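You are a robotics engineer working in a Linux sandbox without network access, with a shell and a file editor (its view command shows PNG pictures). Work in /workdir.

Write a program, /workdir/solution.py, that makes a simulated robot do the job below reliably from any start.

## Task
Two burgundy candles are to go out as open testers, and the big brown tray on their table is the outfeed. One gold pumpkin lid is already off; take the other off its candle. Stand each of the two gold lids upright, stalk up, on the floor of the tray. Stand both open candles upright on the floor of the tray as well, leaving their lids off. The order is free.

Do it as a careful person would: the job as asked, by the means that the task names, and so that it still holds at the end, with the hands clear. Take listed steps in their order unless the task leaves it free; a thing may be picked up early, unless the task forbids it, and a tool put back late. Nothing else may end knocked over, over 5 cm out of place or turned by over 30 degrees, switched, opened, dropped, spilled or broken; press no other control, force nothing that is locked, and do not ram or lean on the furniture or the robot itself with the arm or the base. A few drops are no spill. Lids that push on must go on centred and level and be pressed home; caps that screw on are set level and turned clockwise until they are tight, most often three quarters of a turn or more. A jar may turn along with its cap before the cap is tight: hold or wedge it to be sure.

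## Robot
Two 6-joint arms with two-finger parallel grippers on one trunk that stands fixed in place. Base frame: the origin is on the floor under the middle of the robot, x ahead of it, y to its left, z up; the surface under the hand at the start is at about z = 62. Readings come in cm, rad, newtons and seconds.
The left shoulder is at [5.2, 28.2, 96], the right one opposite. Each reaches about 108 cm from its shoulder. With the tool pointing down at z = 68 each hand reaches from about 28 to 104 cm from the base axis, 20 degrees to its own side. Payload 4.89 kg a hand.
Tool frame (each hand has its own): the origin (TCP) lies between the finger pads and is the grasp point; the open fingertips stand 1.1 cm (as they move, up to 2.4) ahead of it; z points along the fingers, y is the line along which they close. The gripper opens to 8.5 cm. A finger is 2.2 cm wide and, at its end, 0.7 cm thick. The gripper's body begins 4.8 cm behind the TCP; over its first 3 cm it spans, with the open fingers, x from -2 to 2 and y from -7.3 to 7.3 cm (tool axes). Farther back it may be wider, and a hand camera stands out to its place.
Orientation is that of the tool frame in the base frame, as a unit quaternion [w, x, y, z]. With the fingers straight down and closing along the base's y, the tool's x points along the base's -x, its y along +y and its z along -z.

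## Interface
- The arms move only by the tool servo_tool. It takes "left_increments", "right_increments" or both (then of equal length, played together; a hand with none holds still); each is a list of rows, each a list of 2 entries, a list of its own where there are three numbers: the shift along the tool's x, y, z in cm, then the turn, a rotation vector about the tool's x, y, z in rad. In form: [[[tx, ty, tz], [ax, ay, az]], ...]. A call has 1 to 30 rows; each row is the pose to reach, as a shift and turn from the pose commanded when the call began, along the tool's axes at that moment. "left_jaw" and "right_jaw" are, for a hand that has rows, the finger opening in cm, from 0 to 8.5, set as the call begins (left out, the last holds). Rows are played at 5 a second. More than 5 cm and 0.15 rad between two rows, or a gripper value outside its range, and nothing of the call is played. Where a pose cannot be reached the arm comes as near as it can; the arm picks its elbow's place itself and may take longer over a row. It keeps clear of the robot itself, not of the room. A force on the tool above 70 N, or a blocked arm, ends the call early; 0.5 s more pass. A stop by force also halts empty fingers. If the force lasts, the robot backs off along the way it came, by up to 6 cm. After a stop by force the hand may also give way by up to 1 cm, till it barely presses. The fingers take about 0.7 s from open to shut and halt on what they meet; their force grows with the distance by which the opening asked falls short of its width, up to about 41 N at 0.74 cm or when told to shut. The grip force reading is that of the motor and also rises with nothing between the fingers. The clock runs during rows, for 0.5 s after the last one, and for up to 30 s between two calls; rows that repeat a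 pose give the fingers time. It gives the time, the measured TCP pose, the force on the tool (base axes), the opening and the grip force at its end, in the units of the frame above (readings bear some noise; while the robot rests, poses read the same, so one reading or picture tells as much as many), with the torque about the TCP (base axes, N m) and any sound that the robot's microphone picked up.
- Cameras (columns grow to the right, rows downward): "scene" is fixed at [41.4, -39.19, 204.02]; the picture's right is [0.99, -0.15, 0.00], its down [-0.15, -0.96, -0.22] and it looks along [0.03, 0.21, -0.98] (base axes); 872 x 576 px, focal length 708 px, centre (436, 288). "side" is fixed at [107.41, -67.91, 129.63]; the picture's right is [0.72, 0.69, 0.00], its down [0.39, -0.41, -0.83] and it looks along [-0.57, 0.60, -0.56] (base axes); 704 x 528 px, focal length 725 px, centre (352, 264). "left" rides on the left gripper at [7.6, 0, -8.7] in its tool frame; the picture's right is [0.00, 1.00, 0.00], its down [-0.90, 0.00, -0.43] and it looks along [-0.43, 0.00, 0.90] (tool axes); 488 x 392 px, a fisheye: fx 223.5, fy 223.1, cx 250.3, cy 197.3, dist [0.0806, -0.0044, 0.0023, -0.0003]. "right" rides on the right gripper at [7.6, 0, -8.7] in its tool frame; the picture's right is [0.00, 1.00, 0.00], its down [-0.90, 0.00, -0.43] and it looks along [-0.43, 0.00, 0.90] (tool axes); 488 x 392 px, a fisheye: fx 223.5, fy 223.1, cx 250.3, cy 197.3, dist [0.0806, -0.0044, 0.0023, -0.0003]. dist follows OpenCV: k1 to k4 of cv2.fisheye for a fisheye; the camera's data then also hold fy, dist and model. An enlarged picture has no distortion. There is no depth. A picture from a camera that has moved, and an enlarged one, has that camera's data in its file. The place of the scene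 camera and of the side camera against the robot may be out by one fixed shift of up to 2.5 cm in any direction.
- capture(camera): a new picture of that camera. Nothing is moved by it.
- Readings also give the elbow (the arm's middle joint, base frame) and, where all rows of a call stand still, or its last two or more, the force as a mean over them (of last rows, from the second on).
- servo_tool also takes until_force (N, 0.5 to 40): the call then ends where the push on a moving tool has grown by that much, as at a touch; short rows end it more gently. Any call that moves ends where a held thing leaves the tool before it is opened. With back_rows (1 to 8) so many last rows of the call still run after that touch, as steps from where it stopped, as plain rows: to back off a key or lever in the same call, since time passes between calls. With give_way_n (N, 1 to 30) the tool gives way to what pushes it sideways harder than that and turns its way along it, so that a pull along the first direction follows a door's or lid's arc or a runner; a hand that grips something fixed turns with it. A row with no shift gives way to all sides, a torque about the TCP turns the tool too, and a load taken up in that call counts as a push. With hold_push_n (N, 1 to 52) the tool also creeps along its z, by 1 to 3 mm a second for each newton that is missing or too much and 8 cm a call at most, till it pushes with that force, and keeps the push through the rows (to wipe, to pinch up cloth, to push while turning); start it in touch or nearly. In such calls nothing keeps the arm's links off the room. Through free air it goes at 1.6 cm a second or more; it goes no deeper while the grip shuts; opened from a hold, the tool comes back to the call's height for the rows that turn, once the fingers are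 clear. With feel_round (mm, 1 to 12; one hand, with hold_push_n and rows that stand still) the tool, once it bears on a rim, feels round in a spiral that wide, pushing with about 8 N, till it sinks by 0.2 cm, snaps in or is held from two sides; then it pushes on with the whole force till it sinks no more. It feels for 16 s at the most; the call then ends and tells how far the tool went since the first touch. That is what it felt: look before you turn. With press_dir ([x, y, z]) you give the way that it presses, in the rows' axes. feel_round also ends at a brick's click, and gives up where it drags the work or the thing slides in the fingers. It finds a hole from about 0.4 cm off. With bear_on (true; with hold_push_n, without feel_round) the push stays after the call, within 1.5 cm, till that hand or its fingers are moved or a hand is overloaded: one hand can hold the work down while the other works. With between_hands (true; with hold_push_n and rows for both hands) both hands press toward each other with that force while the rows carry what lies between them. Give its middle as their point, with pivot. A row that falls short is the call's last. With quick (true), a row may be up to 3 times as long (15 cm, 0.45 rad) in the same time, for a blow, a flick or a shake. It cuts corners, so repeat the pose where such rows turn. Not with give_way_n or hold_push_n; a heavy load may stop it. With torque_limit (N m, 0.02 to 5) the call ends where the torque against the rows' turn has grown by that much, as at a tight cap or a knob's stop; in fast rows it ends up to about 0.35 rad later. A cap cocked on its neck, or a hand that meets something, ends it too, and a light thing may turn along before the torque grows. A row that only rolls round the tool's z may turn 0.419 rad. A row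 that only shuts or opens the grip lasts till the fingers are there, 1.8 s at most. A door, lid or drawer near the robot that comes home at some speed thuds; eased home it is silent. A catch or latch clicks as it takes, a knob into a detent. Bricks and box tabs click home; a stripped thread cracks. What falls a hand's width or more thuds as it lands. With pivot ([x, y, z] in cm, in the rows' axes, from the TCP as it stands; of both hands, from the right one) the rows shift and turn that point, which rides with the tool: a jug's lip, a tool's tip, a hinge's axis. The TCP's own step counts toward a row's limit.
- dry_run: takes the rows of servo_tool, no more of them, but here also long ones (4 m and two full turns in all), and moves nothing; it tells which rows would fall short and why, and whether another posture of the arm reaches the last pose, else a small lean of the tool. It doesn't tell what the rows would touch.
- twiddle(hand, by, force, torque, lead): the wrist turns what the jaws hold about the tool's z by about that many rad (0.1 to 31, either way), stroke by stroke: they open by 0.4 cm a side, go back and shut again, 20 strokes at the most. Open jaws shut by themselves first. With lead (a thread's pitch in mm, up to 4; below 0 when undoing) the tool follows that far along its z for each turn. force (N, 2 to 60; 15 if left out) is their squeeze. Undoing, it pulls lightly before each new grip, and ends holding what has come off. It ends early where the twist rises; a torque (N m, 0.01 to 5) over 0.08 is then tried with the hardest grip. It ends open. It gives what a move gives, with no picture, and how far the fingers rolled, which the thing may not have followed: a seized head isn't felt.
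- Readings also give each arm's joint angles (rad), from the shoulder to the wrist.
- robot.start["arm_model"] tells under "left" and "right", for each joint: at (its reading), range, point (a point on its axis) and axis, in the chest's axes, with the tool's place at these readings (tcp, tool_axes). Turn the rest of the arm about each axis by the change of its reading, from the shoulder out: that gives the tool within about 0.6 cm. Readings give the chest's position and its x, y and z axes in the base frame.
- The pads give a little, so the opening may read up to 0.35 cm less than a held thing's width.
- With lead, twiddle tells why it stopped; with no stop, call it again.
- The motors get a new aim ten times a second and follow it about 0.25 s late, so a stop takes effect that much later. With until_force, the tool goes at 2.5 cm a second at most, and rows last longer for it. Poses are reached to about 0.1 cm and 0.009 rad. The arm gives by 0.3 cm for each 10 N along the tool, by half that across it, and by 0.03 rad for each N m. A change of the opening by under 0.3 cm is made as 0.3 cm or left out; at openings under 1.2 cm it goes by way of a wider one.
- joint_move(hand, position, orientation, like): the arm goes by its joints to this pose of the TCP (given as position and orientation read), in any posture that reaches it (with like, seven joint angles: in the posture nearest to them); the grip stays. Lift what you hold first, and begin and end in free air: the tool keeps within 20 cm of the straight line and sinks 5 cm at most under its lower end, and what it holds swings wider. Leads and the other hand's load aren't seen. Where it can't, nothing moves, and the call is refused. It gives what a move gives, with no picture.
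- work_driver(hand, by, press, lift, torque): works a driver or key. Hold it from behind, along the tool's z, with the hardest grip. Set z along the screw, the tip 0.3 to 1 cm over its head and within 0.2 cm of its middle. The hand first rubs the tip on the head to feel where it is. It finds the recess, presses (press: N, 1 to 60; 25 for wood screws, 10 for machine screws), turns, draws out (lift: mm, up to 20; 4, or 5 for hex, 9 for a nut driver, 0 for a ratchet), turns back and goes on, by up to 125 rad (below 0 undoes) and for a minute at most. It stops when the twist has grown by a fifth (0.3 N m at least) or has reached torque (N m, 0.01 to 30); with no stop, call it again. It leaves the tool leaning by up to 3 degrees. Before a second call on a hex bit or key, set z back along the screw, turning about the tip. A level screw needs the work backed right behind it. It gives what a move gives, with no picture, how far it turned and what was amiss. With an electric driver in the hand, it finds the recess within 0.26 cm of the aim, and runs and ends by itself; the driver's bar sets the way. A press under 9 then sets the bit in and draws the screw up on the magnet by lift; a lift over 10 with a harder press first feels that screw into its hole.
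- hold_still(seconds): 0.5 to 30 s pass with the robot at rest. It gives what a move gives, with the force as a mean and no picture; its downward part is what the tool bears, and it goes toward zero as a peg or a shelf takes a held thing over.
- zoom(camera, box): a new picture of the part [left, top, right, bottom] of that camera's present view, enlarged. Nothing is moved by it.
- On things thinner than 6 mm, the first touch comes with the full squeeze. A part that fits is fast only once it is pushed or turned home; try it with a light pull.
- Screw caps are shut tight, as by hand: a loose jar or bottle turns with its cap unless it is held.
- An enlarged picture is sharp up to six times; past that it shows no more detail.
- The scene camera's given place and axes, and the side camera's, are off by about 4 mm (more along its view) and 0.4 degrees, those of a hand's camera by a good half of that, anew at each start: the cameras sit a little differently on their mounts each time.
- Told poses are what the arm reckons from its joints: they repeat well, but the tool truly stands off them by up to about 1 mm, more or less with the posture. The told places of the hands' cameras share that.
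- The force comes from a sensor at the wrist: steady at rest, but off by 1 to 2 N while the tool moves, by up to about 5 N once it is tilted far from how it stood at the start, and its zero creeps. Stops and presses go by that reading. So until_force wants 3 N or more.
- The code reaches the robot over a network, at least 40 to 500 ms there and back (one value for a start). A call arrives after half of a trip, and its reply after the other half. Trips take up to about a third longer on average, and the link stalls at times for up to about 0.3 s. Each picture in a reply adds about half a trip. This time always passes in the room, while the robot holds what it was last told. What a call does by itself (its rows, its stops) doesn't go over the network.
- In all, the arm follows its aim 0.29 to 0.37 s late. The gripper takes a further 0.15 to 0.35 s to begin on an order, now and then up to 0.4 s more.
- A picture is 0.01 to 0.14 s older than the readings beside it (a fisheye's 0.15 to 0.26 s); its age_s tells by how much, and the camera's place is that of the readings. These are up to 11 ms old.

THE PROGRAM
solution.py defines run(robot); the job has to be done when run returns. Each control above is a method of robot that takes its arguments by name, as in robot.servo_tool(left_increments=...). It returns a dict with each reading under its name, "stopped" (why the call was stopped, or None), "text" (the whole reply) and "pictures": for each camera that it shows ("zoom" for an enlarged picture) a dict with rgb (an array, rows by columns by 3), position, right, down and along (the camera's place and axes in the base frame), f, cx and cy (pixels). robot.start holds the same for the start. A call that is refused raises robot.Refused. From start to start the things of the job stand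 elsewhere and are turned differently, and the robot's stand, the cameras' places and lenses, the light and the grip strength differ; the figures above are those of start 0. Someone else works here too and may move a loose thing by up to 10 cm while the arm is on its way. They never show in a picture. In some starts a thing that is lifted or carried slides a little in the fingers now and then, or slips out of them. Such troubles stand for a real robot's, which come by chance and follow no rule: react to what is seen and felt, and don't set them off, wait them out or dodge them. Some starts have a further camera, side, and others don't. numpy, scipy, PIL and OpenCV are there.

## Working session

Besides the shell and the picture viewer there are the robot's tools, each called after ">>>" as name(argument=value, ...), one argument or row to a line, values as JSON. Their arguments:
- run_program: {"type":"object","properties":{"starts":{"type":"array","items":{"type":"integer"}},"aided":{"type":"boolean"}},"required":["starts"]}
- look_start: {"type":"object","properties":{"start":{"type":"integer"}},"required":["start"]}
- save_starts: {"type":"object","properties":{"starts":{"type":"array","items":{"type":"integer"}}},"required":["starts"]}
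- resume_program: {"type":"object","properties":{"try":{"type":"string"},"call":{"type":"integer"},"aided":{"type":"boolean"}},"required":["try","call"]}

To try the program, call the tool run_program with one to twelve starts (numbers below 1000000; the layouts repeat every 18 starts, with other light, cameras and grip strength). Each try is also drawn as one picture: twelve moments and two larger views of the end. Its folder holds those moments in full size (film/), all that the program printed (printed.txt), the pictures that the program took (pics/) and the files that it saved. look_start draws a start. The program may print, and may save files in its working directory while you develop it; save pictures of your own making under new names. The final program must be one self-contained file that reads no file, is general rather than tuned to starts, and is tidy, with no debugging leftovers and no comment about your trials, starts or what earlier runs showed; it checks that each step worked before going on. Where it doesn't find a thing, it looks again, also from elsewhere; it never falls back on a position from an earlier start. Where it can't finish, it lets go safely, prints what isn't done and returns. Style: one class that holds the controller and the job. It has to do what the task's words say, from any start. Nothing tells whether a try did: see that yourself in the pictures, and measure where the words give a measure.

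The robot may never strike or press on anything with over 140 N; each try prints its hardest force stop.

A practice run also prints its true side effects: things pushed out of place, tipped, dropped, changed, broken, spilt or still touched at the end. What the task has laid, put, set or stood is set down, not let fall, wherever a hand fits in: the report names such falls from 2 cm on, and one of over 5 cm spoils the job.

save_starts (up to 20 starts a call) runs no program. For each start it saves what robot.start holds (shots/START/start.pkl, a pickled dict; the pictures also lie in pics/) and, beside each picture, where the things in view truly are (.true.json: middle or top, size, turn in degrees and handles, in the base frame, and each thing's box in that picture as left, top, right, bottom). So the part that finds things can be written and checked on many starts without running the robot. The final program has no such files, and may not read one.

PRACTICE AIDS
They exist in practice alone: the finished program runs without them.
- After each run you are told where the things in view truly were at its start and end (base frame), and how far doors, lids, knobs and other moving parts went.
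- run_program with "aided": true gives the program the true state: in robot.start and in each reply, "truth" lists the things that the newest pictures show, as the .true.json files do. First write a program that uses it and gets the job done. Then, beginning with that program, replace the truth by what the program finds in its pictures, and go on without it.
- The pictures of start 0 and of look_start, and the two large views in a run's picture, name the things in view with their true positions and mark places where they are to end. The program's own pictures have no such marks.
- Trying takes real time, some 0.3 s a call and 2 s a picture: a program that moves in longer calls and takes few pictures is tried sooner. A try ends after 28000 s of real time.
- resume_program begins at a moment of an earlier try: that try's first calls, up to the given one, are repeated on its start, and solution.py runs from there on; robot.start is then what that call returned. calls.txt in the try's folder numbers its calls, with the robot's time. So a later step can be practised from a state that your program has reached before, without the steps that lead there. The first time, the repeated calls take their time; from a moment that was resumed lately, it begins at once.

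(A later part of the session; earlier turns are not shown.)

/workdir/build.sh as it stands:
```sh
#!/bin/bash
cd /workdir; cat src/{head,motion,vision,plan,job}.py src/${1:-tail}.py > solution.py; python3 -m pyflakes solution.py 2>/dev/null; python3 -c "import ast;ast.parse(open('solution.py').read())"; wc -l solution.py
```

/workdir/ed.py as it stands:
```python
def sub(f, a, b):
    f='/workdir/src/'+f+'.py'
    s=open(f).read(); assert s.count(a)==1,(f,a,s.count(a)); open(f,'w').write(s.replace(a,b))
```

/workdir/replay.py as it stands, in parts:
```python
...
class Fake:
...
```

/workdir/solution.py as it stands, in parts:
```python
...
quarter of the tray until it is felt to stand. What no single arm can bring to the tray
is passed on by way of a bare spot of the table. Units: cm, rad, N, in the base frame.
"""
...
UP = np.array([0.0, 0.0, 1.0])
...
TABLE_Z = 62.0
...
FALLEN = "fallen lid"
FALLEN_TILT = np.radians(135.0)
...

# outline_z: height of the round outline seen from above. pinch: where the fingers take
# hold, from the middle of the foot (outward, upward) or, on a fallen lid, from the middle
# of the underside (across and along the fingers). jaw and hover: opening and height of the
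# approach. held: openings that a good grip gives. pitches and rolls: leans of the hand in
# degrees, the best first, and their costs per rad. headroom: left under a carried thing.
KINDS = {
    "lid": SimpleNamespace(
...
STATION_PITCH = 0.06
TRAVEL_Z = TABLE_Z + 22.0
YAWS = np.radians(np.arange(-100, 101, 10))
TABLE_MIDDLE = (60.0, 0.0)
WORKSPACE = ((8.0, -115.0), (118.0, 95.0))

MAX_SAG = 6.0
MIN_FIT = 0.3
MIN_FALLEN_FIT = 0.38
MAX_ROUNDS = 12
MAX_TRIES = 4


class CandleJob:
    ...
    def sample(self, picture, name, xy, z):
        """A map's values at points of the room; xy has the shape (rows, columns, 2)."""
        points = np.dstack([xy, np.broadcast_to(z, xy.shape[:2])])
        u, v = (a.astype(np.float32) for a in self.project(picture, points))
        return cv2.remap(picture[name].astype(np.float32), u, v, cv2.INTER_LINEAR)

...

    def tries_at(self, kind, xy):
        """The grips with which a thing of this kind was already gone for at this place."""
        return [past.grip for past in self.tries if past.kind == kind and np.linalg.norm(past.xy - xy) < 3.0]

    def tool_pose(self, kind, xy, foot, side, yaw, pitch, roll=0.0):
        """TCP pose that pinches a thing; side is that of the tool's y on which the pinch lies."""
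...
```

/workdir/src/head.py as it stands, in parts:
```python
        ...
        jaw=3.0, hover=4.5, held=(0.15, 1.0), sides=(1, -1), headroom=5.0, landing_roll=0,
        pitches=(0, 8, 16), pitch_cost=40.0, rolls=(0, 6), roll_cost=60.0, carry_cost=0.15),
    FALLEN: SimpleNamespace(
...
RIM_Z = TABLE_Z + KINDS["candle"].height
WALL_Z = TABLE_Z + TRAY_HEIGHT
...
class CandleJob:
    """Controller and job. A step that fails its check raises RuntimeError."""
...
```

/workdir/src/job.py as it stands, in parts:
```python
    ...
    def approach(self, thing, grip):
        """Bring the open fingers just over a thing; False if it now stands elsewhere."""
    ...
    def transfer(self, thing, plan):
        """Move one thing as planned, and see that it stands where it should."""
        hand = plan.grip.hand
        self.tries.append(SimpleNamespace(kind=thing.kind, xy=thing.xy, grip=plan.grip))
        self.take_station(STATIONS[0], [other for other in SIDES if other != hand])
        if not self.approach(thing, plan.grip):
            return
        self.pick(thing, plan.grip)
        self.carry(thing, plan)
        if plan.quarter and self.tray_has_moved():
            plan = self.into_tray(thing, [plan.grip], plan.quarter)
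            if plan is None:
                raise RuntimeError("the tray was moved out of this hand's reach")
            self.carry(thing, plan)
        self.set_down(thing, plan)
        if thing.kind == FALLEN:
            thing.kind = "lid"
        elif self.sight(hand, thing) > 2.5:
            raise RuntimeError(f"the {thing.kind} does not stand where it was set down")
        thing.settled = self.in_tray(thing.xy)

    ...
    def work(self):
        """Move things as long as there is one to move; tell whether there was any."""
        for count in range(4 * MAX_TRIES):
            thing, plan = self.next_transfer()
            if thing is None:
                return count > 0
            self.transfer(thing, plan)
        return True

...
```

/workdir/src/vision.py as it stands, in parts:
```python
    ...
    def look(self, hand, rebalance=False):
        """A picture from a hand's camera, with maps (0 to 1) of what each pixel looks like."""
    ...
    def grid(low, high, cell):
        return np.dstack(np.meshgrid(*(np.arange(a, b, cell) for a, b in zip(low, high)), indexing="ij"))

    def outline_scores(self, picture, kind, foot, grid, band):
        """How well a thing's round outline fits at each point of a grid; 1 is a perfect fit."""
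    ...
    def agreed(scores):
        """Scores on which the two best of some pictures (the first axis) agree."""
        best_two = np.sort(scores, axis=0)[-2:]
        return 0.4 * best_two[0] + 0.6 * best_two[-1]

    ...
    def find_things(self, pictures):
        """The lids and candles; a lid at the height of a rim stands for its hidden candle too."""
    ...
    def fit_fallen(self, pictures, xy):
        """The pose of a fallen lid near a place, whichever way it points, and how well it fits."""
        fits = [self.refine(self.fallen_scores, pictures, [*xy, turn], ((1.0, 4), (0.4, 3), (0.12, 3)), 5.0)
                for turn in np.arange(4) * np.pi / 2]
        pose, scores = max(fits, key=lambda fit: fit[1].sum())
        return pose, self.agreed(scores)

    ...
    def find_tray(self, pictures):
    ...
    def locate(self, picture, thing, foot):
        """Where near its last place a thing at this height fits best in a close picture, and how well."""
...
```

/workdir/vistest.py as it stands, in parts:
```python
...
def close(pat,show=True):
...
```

```bash
cd /workdir && python3 - <<'EOF'
from ed import sub
import re
sub('head','carry_cost=0.15','carry_cost=0.1')
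sub('head','''# outline_z: height of the round outline seen from above. pinch: where the fingers take
# hold, from the middle of the foot (outward, upward) or, on a fallen lid, from the middle
# of the underside (across and along the fingers). jaw and hover: opening and height of the
# approach. held: openings that a good grip gives. pitches and rolls: leans of the hand in
# degrees, the best first, and their costs per rad. headroom: left under a carried thing.
''','''# How each kind of thing is seen and handled.
#   outline_z     height of the round outline that is seen from above
#   pinch         where the fingers take hold: outward and upward from the middle of the foot
#                 or, on a fallen lid, across and along the fingers from that of the underside
#   jaw, hover    opening and height of the approach
#   held          range of the openings that a good grip gives
#   headroom      room left under the thing while it is carried
#   pitches, rolls, landing_roll   leans of the hand in degrees, the best first
#   ..._cost      what the planner charges for each rad of lean and each cm of carrying
''')
sub('head','''MAX_SAG = 6.0
MIN_FIT = 0.3
MIN_FALLEN_FIT = 0.38
MAX_ROUNDS = 12
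MAX_TRIES = 4
''','''# Least scores of an outline, most that a thing can sag in the fingers, and limits of patience.
MIN_FIT = 0.3
MIN_FALLEN_FIT = 0.38
MAX_SAG = 6.0
MAX_ROUNDS = 12
MAX_ATTEMPTS = 4
''')
sub('head','''TRAVEL_Z = TABLE_Z + 22.0
YAWS = np.radians(np.arange(-100, 101, 10))
TABLE_MIDDLE = (60.0, 0.0)
WORKSPACE = ((8.0, -115.0), (118.0, 95.0))
''','''
# Where and how the hands work: the area searched, and the place that both reach best.
WORKSPACE = ((8.0, -115.0), (118.0, 95.0))
SHARED_REACH = (60.0, 0.0)
TRAVEL_Z = TABLE_Z + 22.0
YAWS = np.radians(np.arange(-100, 101, 10))
''')
sub('head','''is passed on by way of a bare spot of the table. Units: cm, rad, N, in the base frame.''','''is passed on by way of a bare spot of the table. After any setback the hands are emptied
and the table is surveyed again; a lid that has tipped over is taken by its edge and stood
up first. Units: cm, rad, N, in the base frame.''')
for f in ('head','plan','job'):
    p=f'/workdir/src/{f}.py'; s=open(p).read()
    s=s.replace('TABLE_MIDDLE','SHARED_REACH').replace('MAX_TRIES','MAX_ATTEMPTS').replace('tries_at','attempts_at').replace('self.tries','self.attempts')
    open(p,'w').write(s)
EOF
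./build.sh; awk 'length>112 {print FILENAME": "FNR": "length}' solution.py; cat src/job.py
```

```text
855 solution.py
solution.py: 322: 113
solution.py: 591: 114
solution.py: 688: 115

    # ------------------------------------------------------ keeping track of things

    def survey(self, least_stations):
        """Find the tray and the things, from further stations until all are accounted for."""
        pictures, things = [], None
        for count, station in enumerate(STATIONS, 1):
            self.take_station(station, SIDES)
            pictures += [self.look(hand, rebalance=True) for hand in SIDES]
            tray = self.find_tray(pictures)
            if tray is not None:
                self.follow_tray(tray)
                things = self.find_things(pictures)
                if count >= least_stations and sum(thing.kind != FALLEN for thing in things) == 4:
                    break
        self.take_station(STATIONS[0], SIDES)
        if things is None:
            raise RuntimeError("the tray is not to be seen")
        for thing in things:
            thing.settled = thing.foot < RIM_Z and self.in_tray(thing.xy) and any(
                old.settled and old.kind == thing.kind and np.linalg.norm(old.xy - thing.xy) < 3.0
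                for old in self.things)
        self.things = things
        self.table_spots = self.find_table_spots(pictures)

    def follow_tray(self, tray):
        """Take on a new pose of the tray; what stands in it has gone along."""
        if self.tray is not None:
            tray[2] -= np.pi / 2 * np.round((tray[2] - self.tray[2]) / (np.pi / 2))
            for thing in self.things:
                if self.in_tray(thing.xy):
                    thing.xy = self.from_tray(tray, self.to_tray(self.tray, thing.xy))
        self.tray = tray

    def tray_has_moved(self):
        """Look at the tray with both hands, and follow it if it fits clearly better elsewhere."""
        pictures = [self.look(hand) for hand in SIDES]
        tray, fit = self.fit_tray(pictures, self.tray)
        old_fit = self.agreed([self.tray_scores(picture, self.tray[None], 1.0)[0] for picture in pictures])
        shift = np.linalg.norm(tray[:2] - self.tray[:2]) + 12.0 * abs(tray[2] - self.tray[2])
        moved = shift > 2.0 and fit > max(old_fit + 0.1, MIN_FIT)
        if moved:
            self.follow_tray(tray)
        return moved

    def sight(self, hand, thing):
        """Place a thing anew from close by; tell how far it is from where it was thought to be."""
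        picture = self.look(hand)
        if thing.kind == FALLEN:
            pose, fit = self.fit_fallen([picture], thing.xy)
            xy, thing.heading = pose[:2], pose[2]
        else:
            xy, fit = self.locate(picture, thing, thing.foot)
        if fit < MIN_FIT - 0.1 * self.in_tray(xy):
            raise RuntimeError(f"the {thing.kind} is not where it was seen")
        if thing.kind == "lid" and thing.foot < RIM_Z and self.locate(picture, thing, RIM_Z)[1] > fit + 0.1:
            raise RuntimeError("the lid stands higher than it seemed to")
        shift = xy - thing.xy
        for other in [t for t in self.things if t is thing or self.rests_on(thing, t)]:
            other.xy = other.xy + shift
        return np.linalg.norm(shift)

    # ---------------------------------------------------------------- handling

    def weight(self, hand):
        """Downward force on a hand at rest."""
        self.state = self.robot.hold_still(seconds=0.6)
        return -self.state[hand + "_mean force"][2]

    def holding(self):
        return self.load is not None and self.state[self.load.hand + "_width"] > EMPTY_WIDTH

    def check_held(self):
        if not self.holding():
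            raise RuntimeError(f"the {self.load.thing.kind} is not in the fingers")

    def pick_pose(self, thing, grip):
        return self.tool_pose(thing.kind, thing.xy, thing.foot, grip.side, grip.yaw, grip.pitch, grip.roll)

    def landing_pose(self, thing, plan):
        return self.tool_pose(thing.kind, plan.xy, plan.foot, plan.grip.side, plan.yaw, plan.grip.pitch, plan.roll)

    def approach(self, thing, grip):
        """Bring the open fingers just over a thing; False if it now stands elsewhere."""
        spec, planned_xy, planned_heading = KINDS[thing.kind], thing.xy, thing.heading
        for look in range(5):
            position, rotation = self.pick_pose(thing, grip)
            position[2] = position[2] + spec.hover if look else TRAVEL_Z
            self.move({grip.hand: (position, rotation)}, jaw=spec.jaw)
            shift = self.sight(grip.hand, thing)
            if np.linalg.norm(thing.xy - planned_xy) > 2.5 or np.cos(thing.heading - planned_heading) < 0.94:
                self.move_to_height(grip.hand, TRAVEL_Z)
                return False
            if look and shift < 0.5:
                return True
        raise RuntimeError(f"the {thing.kind} does not keep its place")

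    def pick(self, thing, grip):
        """Feel down to a thing, pinch it, lift it a little and weigh it."""
        hand, spec = grip.hand, KINDS[thing.kind]
        position, rotation = self.pick_pose(thing, grip)
        self.move({hand: (np.append(position[:2], self.height(hand)), rotation)})
        empty = self.weight(hand)
        if self.feel_down(hand, position, rotation, step=0.4):
            if self.height(hand) > position[2] + 1.0:
                raise RuntimeError(f"the fingers met something above the {thing.kind}")
            self.move_to_height(hand, self.height(hand) + 0.25)
        self.set_jaw(hand, 0.0)
        if not spec.held[0] < self.state[hand + "_width"] < spec.held[1]:
            self.set_jaw(hand, max(spec.jaw, self.state[hand + "_width"] + 0.5))
            raise RuntimeError(f"the fingers did not close on the {thing.kind} as they should")
        origin = SimpleNamespace(grip=grip, xy=thing.xy, foot=thing.foot, yaw=grip.yaw,
                                 roll=grip.roll * (thing.kind == FALLEN))
        self.load = SimpleNamespace(hand=hand, thing=thing, empty=empty, origin=origin)
        self.move_to_height(hand, self.height(hand) + 1.2, step=0.5)
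        if self.weight(hand) - empty > spec.max_weight:
            raise RuntimeError(f"the {thing.kind} does not come free")
        self.check_held()

    def carry(self, thing, plan):
        """Lift the held thing clear of all that is on its way and bring it over its spot."""
        hand = plan.grip.hand
        position, rotation = self.landing_pose(thing, plan)
        way = np.linspace(self.pose(hand)[0][:2], plan.xy, 40)
        tops = [WALL_Z] + [
            other.foot + KINDS[other.kind].height for other in self.things
            if other is not thing and np.linalg.norm(way - other.xy, axis=1).min() < 2 * RADIUS + 10.0]
        position[2] += max(tops) + KINDS[thing.kind].headroom - plan.foot
        self.move_to_height(hand, max(position[2], self.height(hand)))
        self.move({hand: (position, rotation)}, step=3.5)
        self.check_held()

    def set_down(self, thing, plan):
        """Lower the held thing until it stands, let go and rise."""
        hand = plan.grip.hand
        position, rotation = self.landing_pose(thing, plan)
        touched = (self.feel_down(hand, position + 1.6 * UP, rotation, step=0.5, force=5.0)
                   or self.feel_down(hand, position - 3.5 * UP, rotation, step=0.2))
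        self.check_held()
        # A thing that has swung in the fingers touches early, and rights itself under a light push.
        if 1.0 < self.height(hand) - position[2] < MAX_SAG:
            touched = self.feel_down(hand, position - 1.0 * UP, rotation, step=0.2, force=10.0)
            self.check_held()
        if not touched or self.height(hand) > position[2] + MAX_SAG:
            raise RuntimeError(f"the {thing.kind} did not come to stand at the expected height")
        self.release()
        thing.xy, thing.foot = plan.xy, plan.foot

    def release(self):
        """Hand a thing's weight over to the ground, open the fingers, draw them clear and rise."""
        hand = self.load.hand
        for _ in range(8):
            if self.weight(hand) - self.load.empty < 1.5:
                break
            self.move_to_height(hand, self.height(hand) - 0.15)
        else:
            raise RuntimeError(f"the {self.load.thing.kind} still hangs in the fingers")
        position, rotation = self.pose(hand)
        fingers = rotation.apply(UP)
        under_it = fingers[2] > -0.7
        self.set_jaw(hand, FULL_JAW if under_it else KINDS[self.load.thing.kind].jaw)
        self.load = None
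        if under_it:
            self.move({hand: (position - 10.0 * fingers * [1, 1, 0], rotation)}, step=1.5)
        self.move_to_height(hand, TRAVEL_Z)

    def transfer(self, thing, plan):
        """Move one thing as planned, and see that it stands where it should."""
        hand = plan.grip.hand
        self.attempts.append(SimpleNamespace(kind=thing.kind, xy=thing.xy, grip=plan.grip))
        self.take_station(STATIONS[0], [other for other in SIDES if other != hand])
        if not self.approach(thing, plan.grip):
            return
        self.pick(thing, plan.grip)
        self.carry(thing, plan)
        if plan.quarter and self.tray_has_moved():
            plan = self.into_tray(thing, [plan.grip], plan.quarter)
            if plan is None:
                raise RuntimeError("the tray was moved out of this hand's reach")
            self.carry(thing, plan)
        self.set_down(thing, plan)
        if thing.kind == FALLEN:
            thing.kind = "lid"
        elif self.sight(hand, thing) > 2.5:
            raise RuntimeError(f"the {thing.kind} does not stand where it was set down")
        thing.settled = self.in_tray(thing.xy)

    def put_back(self):
        """Set the held thing down where it came from or, failing that, straight below the hand."""
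        hand, thing, origin = self.load.hand, self.load.thing, self.load.origin
        try:
            if np.linalg.norm(self.pose(hand)[0] - self.landing_pose(thing, origin)[0]) > 2.5:
                self.carry(thing, origin)
            self.set_down(thing, origin)
        except RuntimeError:
            if self.holding():
                position, rotation = self.pose(hand)
                position[2] = TABLE_Z + KINDS[thing.kind].pinch[1] - 1.0
                if not self.feel_down(hand, position, rotation, step=0.4):
                    raise RuntimeError(f"there is nothing under the {thing.kind} to stand it on")
                self.release()

    def clear_hands(self):
        """Empty the hands without letting anything fall, and raise them off the table."""
        if self.holding():
            self.put_back()
        self.load = None
        for hand in SIDES:
            if self.height(hand) < TRAVEL_Z - 0.5:
                self.move_to_height(hand, TRAVEL_Z)

    # --------------------------------------------------------------------- job

    def work(self):
        """Move things as long as there is one to move; tell whether there was any."""
        for count in range(4 * MAX_ATTEMPTS):
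            thing, plan = self.next_transfer()
            if thing is None:
                return count > 0
            self.transfer(thing, plan)
        return True

    def run(self):
        """Survey and work by turns, until a survey shows nothing more that can be done."""
        setbacks = 0
        for rounds_left in reversed(range(MAX_ROUNDS)):
            try:
                self.clear_hands()
                self.survey(least_stations=1 + setbacks // 2)
                if not rounds_left or not self.work():
                    break
            except (RuntimeError, self.robot.Refused) as setback:
                print(f"Setback: {setback}.")
                setbacks += 1
        self.report()

    def report(self):
        missing = {kind: 2 - sum(t.kind == kind and t.settled for t in self.things)
                   for kind in ("lid", "candle")}
        for kind, count in missing.items():
            if count:
                print(f"Not done: {count} of the two {kind}s could not be stood in the tray.")
        if not any(missing.values()):
            print("Done: both lids and both open candles stand in the tray.")
```

```bash
cd /workdir && python3 - <<'EOF'
from ed import sub
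sub('job','roll=grip.roll * (thing.kind == FALLEN))','roll=grip.roll if thing.kind == FALLEN else grip.landing_roll)')
sub('job','''        return self.tool_pose(thing.kind, plan.xy, plan.foot, plan.grip.side, plan.yaw, plan.grip.pitch, plan.roll)''','''        grip = plan.grip
        return self.tool_pose(thing.kind, plan.xy, plan.foot, grip.side, plan.yaw, grip.pitch, plan.roll)''')
sub('plan','''        waiting = [t for t in self.things if not t.settled and len(self.attempts_at(t.kind, t.xy)) < MAX_ATTEMPTS]''','''        waiting = [t for t in self.things
                   if not t.settled and len(self.attempts_at(t.kind, t.xy)) < MAX_ATTEMPTS]''')
sub('plan','''        return [past.grip for past in self.attempts if past.kind == kind and np.linalg.norm(past.xy - xy) < 3.0]''','''        return [past.grip for past in self.attempts
                if past.kind == kind and np.linalg.norm(past.xy - xy) < 3.0]''')
sub('vision','''        axes = Rotation.from_euler("ZY", np.c_[poses[:, 2], np.full(len(poses), FALLEN_TILT)]).apply(UP)[:, None]
''','''        tilts = np.full(len(poses), FALLEN_TILT)
        axes = Rotation.from_euler("ZY", np.c_[poses[:, 2], tilts]).apply(UP)[:, None]
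''')
sub('vision','''            points = outlines - way * offset * normals
            scores = scores + way * self.sample(picture, name, points[..., :2], points[..., 2]).mean(axis=1) / 2
''','''            points = outlines - way * offset * normals
            values = self.sample(picture, name, points[..., :2], points[..., 2])
            scores = scores + way * values.mean(axis=1) / 2
''')
EOF
./build.sh; awk 'length>110 {print FNR": "length}' solution.py; python3 plantest.py | awk '{print $2,$5}' | sort | uniq -c; sed -n '1,100p' solution.py; cp solution.py old/solution_v2.py; rm -rf old/src_v2; cp -r src old/src_v2
```

```text
860 solution.py
370: 112
     15 OK 4
      3 OK 5
"""Stand two open candles and their two pumpkin lids on the floor of the brown tray.

Both hand cameras survey the table. Each thing is then sighted again from close by,
picked (a lid by its stalk, a candle by a pinch on its wall) and lowered into a free
quarter of the tray until it is felt to stand. What no single arm can bring to the tray
is passed on by way of a bare spot of the table. After any setback the hands are emptied
and the table is surveyed again; a lid that has tipped over is taken by its edge and stood
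up first. Units: cm, rad, N, in the base frame.
"""
from itertools import permutations, product
from types import SimpleNamespace

import cv2
import numpy as np
from scipy.spatial.transform import Rotation

UP = np.array([0.0, 0.0, 1.0])
SIDES = {"left": 1, "right": -1}

# The table and the tray.
TABLE_Z = 62.0
TRAY_FLOOR = 0.4
TRAY_HEIGHT = 10.5
TRAY_HALF = 19.5
TRAY_WALL = 1.5
QUARTERS = ((1, 1), (1, -1), (-1, 1), (-1, -1))

# The things, all round and of about one width. A fallen lid rests on its dome and stalk.
RADIUS = 5.4
OUTLINE_RADIUS = 5.2
FALLEN = "fallen lid"
FALLEN_TILT = np.radians(135.0)
FALLEN_Z = 4.9

# How each kind of thing is seen and handled.
#   outline_z     height of the round outline that is seen from above
#   pinch         where the fingers take hold: outward and upward from the middle of the foot
#                 or, on a fallen lid, across and along the fingers from that of the underside
#   jaw, hover    opening and height of the approach
#   held          range of the openings that a good grip gives
#   headroom      room left under the thing while it is carried
#   pitches, rolls, landing_roll   leans of the hand in degrees, the best first
#   ..._cost      what the planner charges for each rad of lean and each cm of carrying
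KINDS = {
    "lid": SimpleNamespace(
        height=7.0, body_height=4.2, outline_z=1.0, max_weight=3.0, pinch=(0.0, 6.6),
        jaw=4.0, hover=4.5, held=(1.2, 2.6), sides=(1,), headroom=4.0, landing_roll=0,
        pitches=(0, 8, 16, 24, 30), pitch_cost=20.0, rolls=(0,), roll_cost=0.0, carry_cost=0.0),
    "candle": SimpleNamespace(
        height=7.8, body_height=7.8, outline_z=7.8, max_weight=10.0, pinch=(5.1, 8.5),
        jaw=3.0, hover=4.5, held=(0.15, 1.0), sides=(1, -1), headroom=5.0, landing_roll=0,
        pitches=(0, 8, 16), pitch_cost=40.0, rolls=(0, 6), roll_cost=60.0, carry_cost=0.1),
    FALLEN: SimpleNamespace(
        height=8.8, body_height=8.8, max_weight=3.0, pinch=(2.4, 3.1),
        jaw=6.5, hover=7.0, held=(2.5, 5.5), sides=(1, -1), headroom=4.0, landing_roll=-62,
        pitches=(0, 16, -16), pitch_cost=20.0, rolls=(30, 20, 10, 0), roll_cost=15.0),
}
RIM_Z = TABLE_Z + KINDS["candle"].height
WALL_Z = TABLE_Z + TRAY_HEIGHT

# The arms: base axis (x, |y|), shoulder height, links, and the limits of easy reach.
ARM_BASE = (6.0, 42.0)
SHOULDER_Z = 96.0
WRIST_OFFSET = 13.4
WRIST_LINK = 10.0
TOOL_LENGTH = 24.2
MAX_STRETCH = 80.3
MIN_RADIUS = 32.0
TRUNK_X = 17.5

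# The hand in its tool frame, with spheres (x, y, z, radius) round it; FINGER_SPREAD is how
# far each sphere moves along y for each cm that the fingers open.
FULL_JAW = 8.5
EMPTY_WIDTH = 0.12
TIP_AHEAD = 2.35
FINGER_HALF = 1.1
HAND_SPHERES = np.array([
    [0, 0.2, 1.3, 1.2], [0, -0.2, 1.3, 1.2], [0, 2.6, -2.8, 1.6], [0, -2.6, -2.8, 1.6],
    [0, 5.7, -7.0, 1.8], [0, -5.7, -7.0, 1.8], [8.2, 0, -9.8, 3.0], [-5.0, 0, -11.0, 3.0],
    [0, 0, -12.0, 4.5], [0, 0, -18.0, 4.5], [0, 0, -25.0, 6.5]])
FINGER_SPREAD = np.array([0.5, -0.5, 0.35, -0.35] + [0.0] * 7)

# Places from which the hands survey the table; an idle hand waits at the first.
STATIONS = ({"left": (56.0, 38.0, 130.0), "right": (56.0, -38.0, 130.0)},
            {"left": (70.0, 10.0, 122.0), "right": (70.0, -56.0, 122.0)},
            {"left": (44.0, 52.0, 124.0), "right": (44.0, -14.0, 124.0)})
STATION_PITCH = 0.06

# Where and how the hands work: the area searched, and the place that both reach best.
WORKSPACE = ((8.0, -115.0), (118.0, 95.0))
SHARED_REACH = (60.0, 0.0)
TRAVEL_Z = TABLE_Z + 22.0
YAWS = np.radians(np.arange(-100, 101, 10))

# Least scores of an outline, most that a thing can sag in the fingers, and limits of patience.
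MIN_FIT = 0.3
MIN_FALLEN_FIT = 0.38
MAX_SAG = 6.0
MAX_ROUNDS = 12
MAX_ATTEMPTS = 4
```

>>> run_program(
  starts=[216,217,218,219,220,221,222,223,224],
)

```text
start 216: the program ran to its end; ended at 188 s after 91 calls; force stops 0; side effects: none; picture: runs/016_start216/film.png
truly, at the start (base frame, cm): gold pumpkin lid middle [51.8, 30.0, 65.5], turned 180.0 degrees; upper left wreath tray top [62.7, -33.1, 62.4], turned -170.0 degrees; burgundy candle middle [66.2, 3.0, 65.9], turned -130.0 degrees; gold pumpkin lid middle [66.2, 3.0, 73.4], turned -130.0 degrees; burgundy candle middle [42.6, 12.8, 65.9], turned 76.0 degrees; kraft wreath tray middle [62.6, -33.1, 67.2], turned -170.0 degrees
truly, at the end (base frame, cm): gold pumpkin lid middle [55.3, -42.6, 65.9], turned -180.0 degrees; upper left wreath tray top [62.7, -33.1, 62.4], turned -170.0 degrees; burgundy candle middle [71.2, -39.7, 66.3], turned -120.0 degrees; gold pumpkin lid middle [68.3, -24.0, 65.9], turned -130.0 degrees; burgundy candle middle [52.7, -27.0, 66.3], turned 36.0 degrees
Done: both lids and both open candles stand in the tray.

start 217: the program ran to its end; ended at 175 s after 91 calls; force stops 0; side effects: none; picture: runs/016_start217/film.png
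truly, at the start (base frame, cm): gold pumpkin lid middle [50.0, 19.2, 65.5], turned -180.0 degrees; upper left wreath tray top [71.8, -38.8, 62.4], turned 168.0 degrees; burgundy candle middle [89.0, -1.0, 65.9], turned 151.0 degrees; gold pumpkin lid middle [89.0, -1.0, 73.4], turned 151.0 degrees; burgundy candle middle [37.4, -4.1, 65.9], turned 25.0 degrees; kraft wreath tray middle [71.7, -38.8, 67.2], turned 169.0 degrees
truly, at the end (base frame, cm): gold pumpkin lid middle [77.5, -48.7, 65.9], turned 179.0 degrees; upper left wreath tray top [71.8, -38.8, 62.4], turned 168.0 degrees; burgundy candle middle [64.9, -29.8, 66.3], turned -168.0 degrees; gold pumpkin lid middle [80.3, -33.0, 65.9], turned 131.0 degrees; burgundy candle middle [61.8, -45.6, 66.3], turned 22.0 degrees
Done: both lids and both open candles stand in the tray.

start 218: the program ran to its end; ended at 240 s after 94 calls; force stops 0; side effects: none; picture: runs/016_start218/film.png
truly, at the start (base frame, cm): gold pumpkin lid middle [55.0, 21.0, 65.5], turned 180.0 degrees; upper left wreath tray top [44.4, -37.6, 62.4], turned 173.0 degrees; burgundy candle middle [91.8, 13.7, 65.9], turned 85.0 degrees; gold pumpkin lid middle [91.8, 13.7, 73.4], turned 85.0 degrees; burgundy candle middle [56.8, -4.7, 65.9], turned 65.0 degrees; kraft wreath tray middle [44.3, -37.6, 67.2], turned 173.0 degrees
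truly, at the end (base frame, cm): gold pumpkin lid middle [50.5, -46.6, 65.9], turned 180.0 degrees; upper left wreath tray top [44.4, -37.6, 62.4], turned 173.0 degrees; burgundy candle middle [34.4, -44.5, 66.3], turned 42.0 degrees; gold pumpkin lid middle [36.5, -28.8, 65.9], turned 85.0 degrees; burgundy candle middle [52.5, -30.7, 66.3], turned 58.0 degrees
Done: both lids and both open candles stand in the tray.

start 219: the program ran to its end; ended at 201 s after 93 calls; force stops 0; side effects: none; picture: runs/016_start219/film.png
truly, at the start (base frame, cm): gold pumpkin lid middle [55.0, 44.8, 65.5], turned 180.0 degrees; upper left wreath tray top [48.8, -24.0, 62.4], turned 103.0 degrees; burgundy candle middle [65.4, 20.6, 65.9], turned -118.0 degrees; gold pumpkin lid middle [65.4, 20.6, 73.4], turned -118.0 degrees; burgundy candle middle [44.1, 31.4, 65.9], turned 175.0 degrees; kraft wreath tray middle [48.8, -23.9, 67.2], turned 104.0 degrees
truly, at the end (base frame, cm): gold pumpkin lid middle [42.7, -34.1, 65.9], turned 179.0 degrees; upper left wreath tray top [48.8, -24.0, 62.4], turned 103.0 degrees; burgundy candle middle [54.2, -14.8, 66.3], turned -115.0 degrees; gold pumpkin lid middle [58.2, -30.3, 65.9], turned -119.0 degrees; burgundy candle middle [38.6, -18.4, 66.3], turned -180.0 degrees
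Done: both lids and both open candles stand in the tray.

start 220: the program ran to its end; ended at 268 s after 119 calls; force stops 0; side effects: none; picture: runs/016_start220/film.png
truly, at the start (base frame, cm): gold pumpkin lid middle [55.0, 31.0, 65.5], turned 180.0 degrees; upper left wreath tray top [68.2, -49.0, 62.4], turned 160.0 degrees; burgundy candle middle [93.2, 18.7, 65.9], turned 35.0 degrees; gold pumpkin lid middle [93.2, 18.7, 73.4], turned 35.0 degrees; burgundy candle middle [69.2, 0.0, 65.9], turned 5.0 degrees; kraft wreath tray middle [68.1, -48.9, 67.2], turned 161.0 degrees
truly, at the end (base frame, cm): gold pumpkin lid middle [72.8, -59.9, 65.9], turned 170.0 degrees; upper left wreath tray top [68.2, -49.0, 62.4], turned 160.0 degrees; burgundy candle middle [78.2, -45.0, 66.3], turned -43.0 degrees; gold pumpkin lid middle [61.7, -37.0, 65.9], turned 5.0 degrees; burgundy candle middle [57.6, -54.6, 66.3], turned 0.0 degrees
Done: both lids and both open candles stand in the tray.

start 221: the program ran to its end; ended at 193 s after 93 calls; force stops 0; side effects: none; picture: runs/016_start221/film.png
truly, at the start (base frame, cm): gold pumpkin lid middle [50.0, 39.8, 65.5], turned -180.0 degrees; upper left wreath tray top [52.4, -20.0, 62.4], turned 43.0 degrees; burgundy candle middle [74.9, 43.5, 65.9], turned 175.0 degrees; gold pumpkin lid middle [74.9, 43.5, 73.4], turned 175.0 degrees; burgundy candle middle [31.7, 26.5, 65.9], turned 144.0 degrees; kraft wreath tray middle [52.5, -19.9, 67.2], turned 44.0 degrees
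truly, at the end (base frame, cm): gold pumpkin lid middle [52.0, -31.4, 65.9], turned 180.0 degrees; upper left wreath tray top [52.4, -20.0, 62.4], turned 43.0 degrees; burgundy candle middle [52.5, -9.0, 66.3], turned 180.0 degrees; gold pumpkin lid middle [63.6, -20.4, 65.9], turned 176.0 degrees; burgundy candle middle [40.8, -19.7, 66.3], turned 110.0 degrees
Done: both lids and both open candles stand in the tray.

start 222: the program ran to its end; ended at 295 s after 139 calls; force stops 0; side effects: gilt candle/cap was dropped, not set down; gold pumpkin lid was let fall 14 cm into its place; picture: runs/016_start222/film.png
truly, at the start (base frame, cm): gold pumpkin lid middle [63.3, -7.4, 65.5], turned 135.0 degrees; upper left wreath tray top [40.4, -73.0, 62.4], turned -134.0 degrees; burgundy candle middle [52.9, -38.7, 65.9], turned -83.0 degrees; gold pumpkin lid middle [52.9, -38.7, 73.4], turned -83.0 degrees; burgundy candle middle [40.6, -0.7, 65.9], turned 125.0 degrees; kraft wreath tray middle [40.3, -73.1, 67.2], turned -134.0 degrees
truly, at the end (base frame, cm): gold pumpkin lid middle [40.2, -84.3, 65.9], turned 136.0 degrees; upper left wreath tray top [40.4, -73.0, 62.4], turned -134.0 degrees; burgundy candle middle [51.5, -72.9, 66.3], turned -82.0 degrees; gold pumpkin lid middle [60.6, -48.8, 64.6], turned -10.0 degrees; burgundy candle middle [39.6, -62.0, 66.3], turned 108.0 degrees
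Setback: a move was stopped (stopped in row 10 (right hand): the held thing left the tool; the commanded pose is now the measured one).
Setback: the lid is not where it was seen.
Setback: the lid is not where it was seen.
Setback: the lid is not where it was seen.
Setback: the lid is not where it was seen.
Not done: 1 of the two lids could not be stood in the tray.

start 223: the program ran to its end; ended at 232 s after 97 calls; force stops 0; side effects: none; picture: runs/016_start223/film.png
truly, at the start (base frame, cm): gold pumpkin lid middle [60.0, 40.2, 65.5], turned 180.0 degrees; upper left wreath tray top [76.1, -11.0, 62.4], turned 102.0 degrees; burgundy candle middle [95.7, 22.2, 65.9], turned 171.0 degrees; gold pumpkin lid middle [95.7, 22.2, 73.4], turned 171.0 degrees; burgundy candle middle [38.7, 18.7, 65.9], turned -144.0 degrees; kraft wreath tray middle [76.1, -10.9, 67.2], turned 102.0 degrees
truly, at the end (base frame, cm): gold pumpkin lid middle [66.0, -5.2, 65.9], turned 180.0 degrees; upper left wreath tray top [76.1, -11.0, 62.4], turned 102.0 degrees; burgundy candle middle [81.7, -1.6, 66.3], turned -158.0 degrees; gold pumpkin lid middle [69.4, -20.6, 65.9], turned 140.0 degrees; burgundy candle middle [85.6, -17.4, 66.3], turned -144.0 degrees
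Done: both lids and both open candles stand in the tray.

start 224: the program ran to its end; ended at 201 s after 99 calls; force stops 0; side effects: none; picture: runs/016_start224/film.png
truly, at the start (base frame, cm): gold pumpkin lid middle [40.6, 30.0, 65.5], turned 180.0 degrees; upper left wreath tray top [57.5, -28.0, 62.4], turned -52.0 degrees; burgundy candle middle [57.0, 24.4, 65.9], turned 154.0 degrees; gold pumpkin lid middle [57.0, 24.4, 73.4], turned 154.0 degrees; burgundy candle middle [56.6, 10.5, 65.9], turned -179.0 degrees; kraft wreath tray middle [57.6, -28.1, 67.2], turned -51.0 degrees
truly, at the end (base frame, cm): gold pumpkin lid middle [56.1, -39.4, 65.9], turned -180.0 degrees; upper left wreath tray top [57.5, -28.0, 62.4], turned -52.0 degrees; burgundy candle middle [58.9, -17.0, 66.3], turned 151.0 degrees; gold pumpkin lid middle [46.3, -26.8, 65.9], turned 154.0 degrees; burgundy candle middle [68.8, -29.8, 66.3], turned 120.0 degrees
Done: both lids and both open candles stand in the tray.
```

```bash
cd /workdir && ls runs/016_start222 runs/016_start222/pics | tr '\n' ' ' | cut -c1-1500; cat runs/016_start222/pics/$(ls runs/016_start222/pics | grep json | head -1) | cut -c1-600; ls runs/016_start222/film
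```

```text
runs/016_start222: calls.txt film film.png pics printed.txt solution.py  runs/016_start222/pics: 000_left.json 000_left.png 000_right.json 000_right.png 000_scene.json 000_scene.png 000_side.json 000_side.png 003_left.json 003_left.png 004_right.json 004_right.png 007_right.json 007_right.png 009_right.json 009_right.png 024_left.json 024_left.png 025_right.json 025_right.png 028_left.json 028_left.png 029_right.json 029_right.png 033_right.json 033_right.png 035_right.json 035_right.png 049_left.json 049_left.png 050_right.json 050_right.png 058_right.json 058_right.png 061_right.json 061_right.png 063_left.json 063_left.png 065_right.json 065_right.png 067_left.json 067_left.png 068_right.json 068_right.png 073_right.json 073_right.png 075_left.json 075_left.png 076_right.json 076_right.png 079_left.json 079_left.png 080_right.json 080_right.png 084_right.json 084_right.png 086_left.json 086_left.png 087_right.json 087_right.png 090_left.json 090_left.png 091_right.json 091_right.png 093_left.json 093_left.png 094_right.json 094_right.png 098_right.json 098_right.png 101_left.json 101_left.png 102_right.json 102_right.png 104_left.json 104_left.png 105_right.json 105_right.png 108_left.json 108_left.png 109_right.json 109_right.png 113_right.json 113_right.png 115_right.json 115_right.png 124_left.json 124_left.png 125_right.json 125_right.png 135_right.json 135_right.png 137_right.json 137_right.png 139_right.json 139_right.png 150_left.json 150_left.png 151_right.json 151
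{"position": [48.21, -5.37, 102.16], "right": [-0.0001, 1.0, -0.0008], "down": [0.9025, 0.0004, 0.4307], "along": [0.4307, -0.0006, -0.9025], "f": 223.5, "cx": 250.3, "cy": 197.3, "fy": 223.1, "dist": [0.0806, -0.0044, 0.0023, -0.0003], "model": "fisheye", "age_s": 0.231}
00_0s.png
01_16s.png
02_35s.png
03_56s.png
04_73s.png
05_95s.png
06_115s.png
07_145s.png
08_177s.png
09_212s.png
10_254s.png
11_295s.png
```

View /workdir/runs/016_start222/film.png

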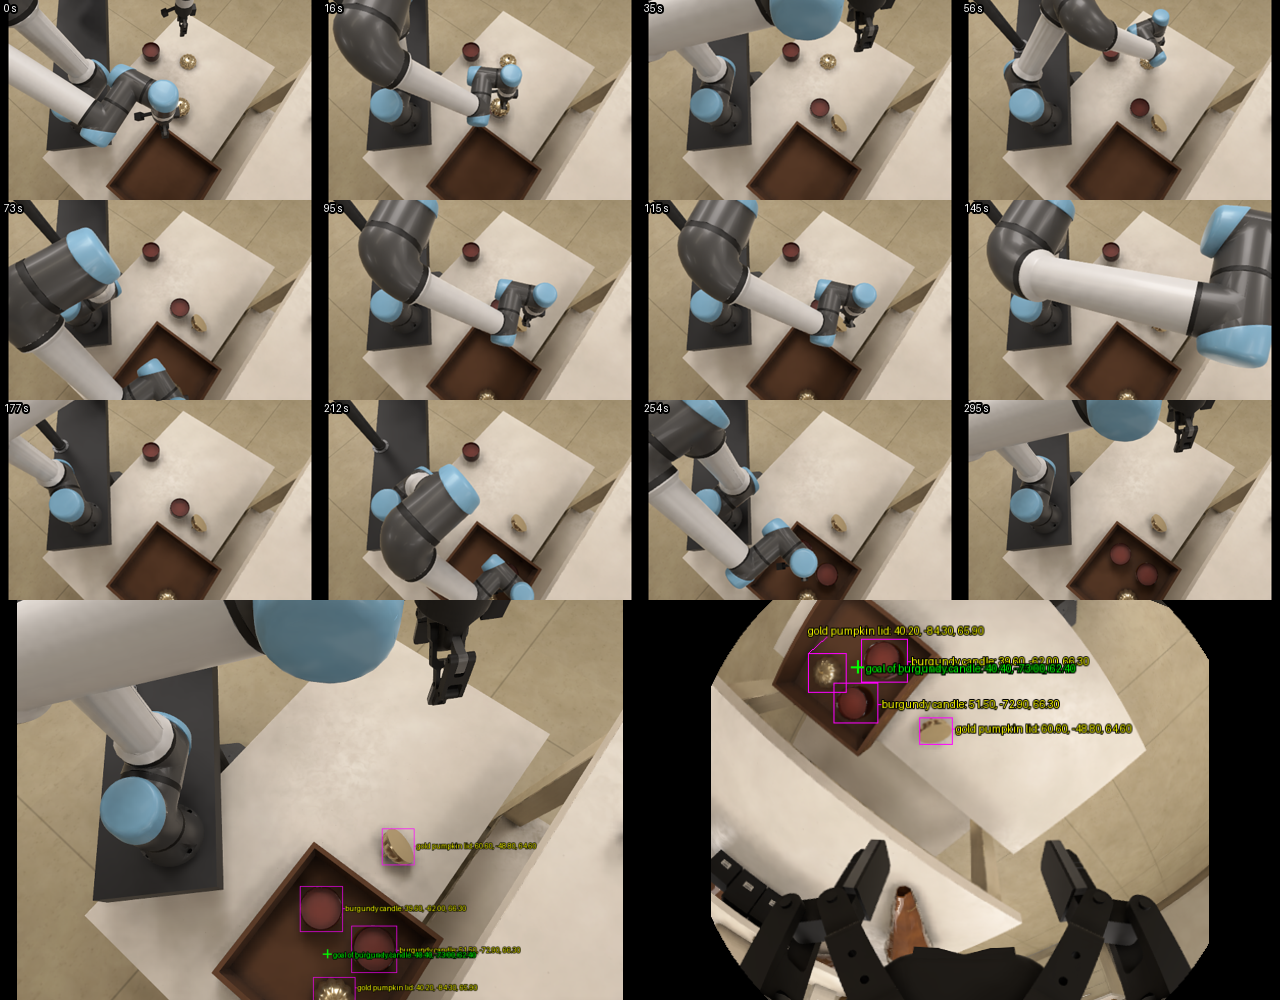

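```bash
cd /workdir && cat > loadpics.py <<'EOF'
import json,os,re
from replay import *
def load(d):
    out=[]
    for f in sorted(glob.glob(d+'/pics/*.json')):
        m=re.search(r'(\d+)_(left|right)\.json',f)
        if not m or m.group(1)=='000': continue
        p=json.load(open(f)); p={k:np.array(v) if isinstance(v,list) else v for k,v in p.items()}
        p['rgb']=cv2.imread(f[:-5]+'.png')[...,::-1].copy(); out.append((int(m.group(1)),m.group(2),p))
    return out
def surveys(d):
    fk=Fake(); j=CandleJob(fk); groups=[]; close=[]
    L=load(d)
    for i,(n,cam,p) in enumerate(L):
        hi=p['position'][2]>120
        pair=hi and ((cam=='left' and i+1<len(L) and L[i+1][2]['position'][2]>120 and L[i+1][0]==n+1 and L[i+1][1]=='right') or (cam=='right' and L[i-1][1]=='left' and L[i-1][0]==n-1 and L[i-1][2]['position'][2]>120))
        fk.pic=p; q=j.look(cam,pair); q['n']=n
        if pair:
            if cam=='left' and abs(p['position'][1]-38)<2: groups.append([])
            groups[-1].append(q)
        elif not hi: close.append(q)
    return j,groups,close
if __name__=='__main__':
    from cmpfit import cmp
    j,G,C=surveys('runs/016_start222'); t=dict(centre=[60.6,-48.8])
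    for g in G:
        j.tray=j.find_tray(g)
        for k in range(2,len(g)+1,2):
            u,f=cmp(j,g[:k],t) if 0 else (None,None)
            c=np.array(t['centre']); grid=j.grid(c-20,c+20,0.5); near=np.linalg.norm(grid-c,axis=2)<9
            u=[(j.agreed([j.outline_scores(p,'lid',foot,grid,1.8) for p in g[:k]])*near).max() for foot in (TABLE_Z,RIM_Z,WALL_Z)]
            print(g[0]['n'],k,np.round(u,2),j.fit_fallen(g[:k],c),[(x.kind,x.xy.round().tolist(),x.foot) for x in j.find_things(g[:k]) if x.kind!='candle'])
    for p in C:
        if np.linalg.norm(p['position'][:2]-t['centre'])<16 and 20<p['n']<115:
            th=SimpleNamespace(kind='lid',xy=np.array(t['centre'])); j.things=[]
            print(p['n'],[round(j.locate(p,th,f)[1],2) for f in (62,RIM_Z,WALL_Z)],j.fit_fallen([p],th.xy))
EOF
python3 loadpics.py
```

```text
3 2 [0.19 0.11 0.07] (array([ 55.68, -43.24,   2.81]), np.float32(0.19353157)) [('lid', [64.0, -8.0], np.float64(62.0)), ('lid', [53.0, -39.0], 69.8)]
24 2 [0.3  0.21 0.16] (array([ 62.6 , -47.8 ,   3.42]), np.float32(0.59315336)) [('lid', [64.0, -8.0], np.float64(62.0)), ('fallen lid', [63.0, -48.0], np.float64(62.0))]
24 4 [0.33 0.26 0.24] (array([ 62.72, -47.8 ,   3.45]), np.float32(0.65897405)) [('lid', [64.0, -8.0], np.float64(62.0)), ('lid', [62.0, -48.0], np.float64(62.0))]
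24 6 [0.39 0.32 0.3 ] (array([ 62.84, -47.8 ,   3.47]), np.float32(0.68884027)) [('lid', [64.0, -8.0], np.float64(62.0)), ('lid', [62.0, -48.0], np.float64(62.0))]
75 2 [0.29 0.19 0.16] (array([ 62.72, -47.8 ,   3.49]), np.float32(0.6059461)) [('fallen lid', [63.0, -48.0], np.float64(62.0))]
75 4 [0.33 0.25 0.25] (array([ 62.88, -47.8 ,   3.48]), np.float32(0.6924455)) [('lid', [40.0, -84.0], np.float64(62.4)), ('lid', [62.0, -48.0], np.float64(62.0))]
86 2 [0.29 0.21 0.16] (array([ 62.72, -47.8 ,   3.44]), np.float32(0.5987534)) [('fallen lid', [63.0, -48.0], np.float64(62.0))]
86 4 [0.33 0.25 0.24] (array([ 62.72, -47.8 ,   3.44]), np.float32(0.6491822)) [('lid', [40.0, -84.0], np.float64(62.4)), ('lid', [62.0, -48.0], np.float64(62.0))]
86 6 [0.33 0.25 0.24] (array([ 62.72, -47.8 ,   3.46]), np.float32(0.66223246)) [('lid', [40.0, -84.0], np.float64(62.4)), ('lid', [62.0, -48.0], np.float64(62.0))]
101 2 [0.29 0.2  0.16] (array([ 62.72, -47.92,   3.43]), np.float32(0.59883374)) [('fallen lid', [63.0, -48.0], np.float64(62.0))]
101 4 [0.33 0.25 0.25] (array([ 62.72, -47.8 ,   3.47]), np.float32(0.6725655)) [('lid', [40.0, -84.0], np.float64(62.4)), ('lid', [62.0, -48.0], np.float64(62.0))]
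101 6 [0.33 0.25 0.25] (array([ 62.72, -47.8 ,   3.46]), np.float32(0.671847)) [('lid', [40.0, -84.0], np.float64(62.4)), ('lid', [62.0, -48.0], np.float64(62.0))]
162 2 [0.3  0.2  0.17] (array([ 62.72, -47.92,   3.41]), np.float32(0.6097908)) [('fallen lid', [63.0, -48.0], np.float64(62.0))]
162 4 [0.33 0.25 0.23] (array([ 62.84, -47.8 ,   3.46]), np.float32(0.67764235)) [('lid', [40.0, -84.0], np.float64(62.4)), ('lid', [62.0, -48.0], np.float64(62.0))]
162 6 [0.33 0.25 0.23] (array([ 62.72, -47.8 ,   3.49]), np.float32(0.66417444)) [('lid', [40.0, -84.0], np.float64(62.4)), ('lid', [62.0, -48.0], np.float64(62.0))]
61 [np.float32(0.22), np.float32(0.17), np.float32(0.14)] (array([ 62.88, -48.08,   3.54]), np.float32(0.75794375))
73 [np.float32(0.2), np.float32(0.17), np.float32(0.13)] (array([ 63.  , -48.2 ,   3.49]), np.float32(0.6838367))
84 [np.float32(0.21), np.float32(0.17), np.float32(0.14)] (array([ 63.  , -48.2 ,   3.53]), np.float32(0.7986474))
98 [np.float32(0.23), np.float32(0.19), np.float32(0.15)] (array([ 63.  , -48.08,   3.54]), np.float32(0.6921611))
```

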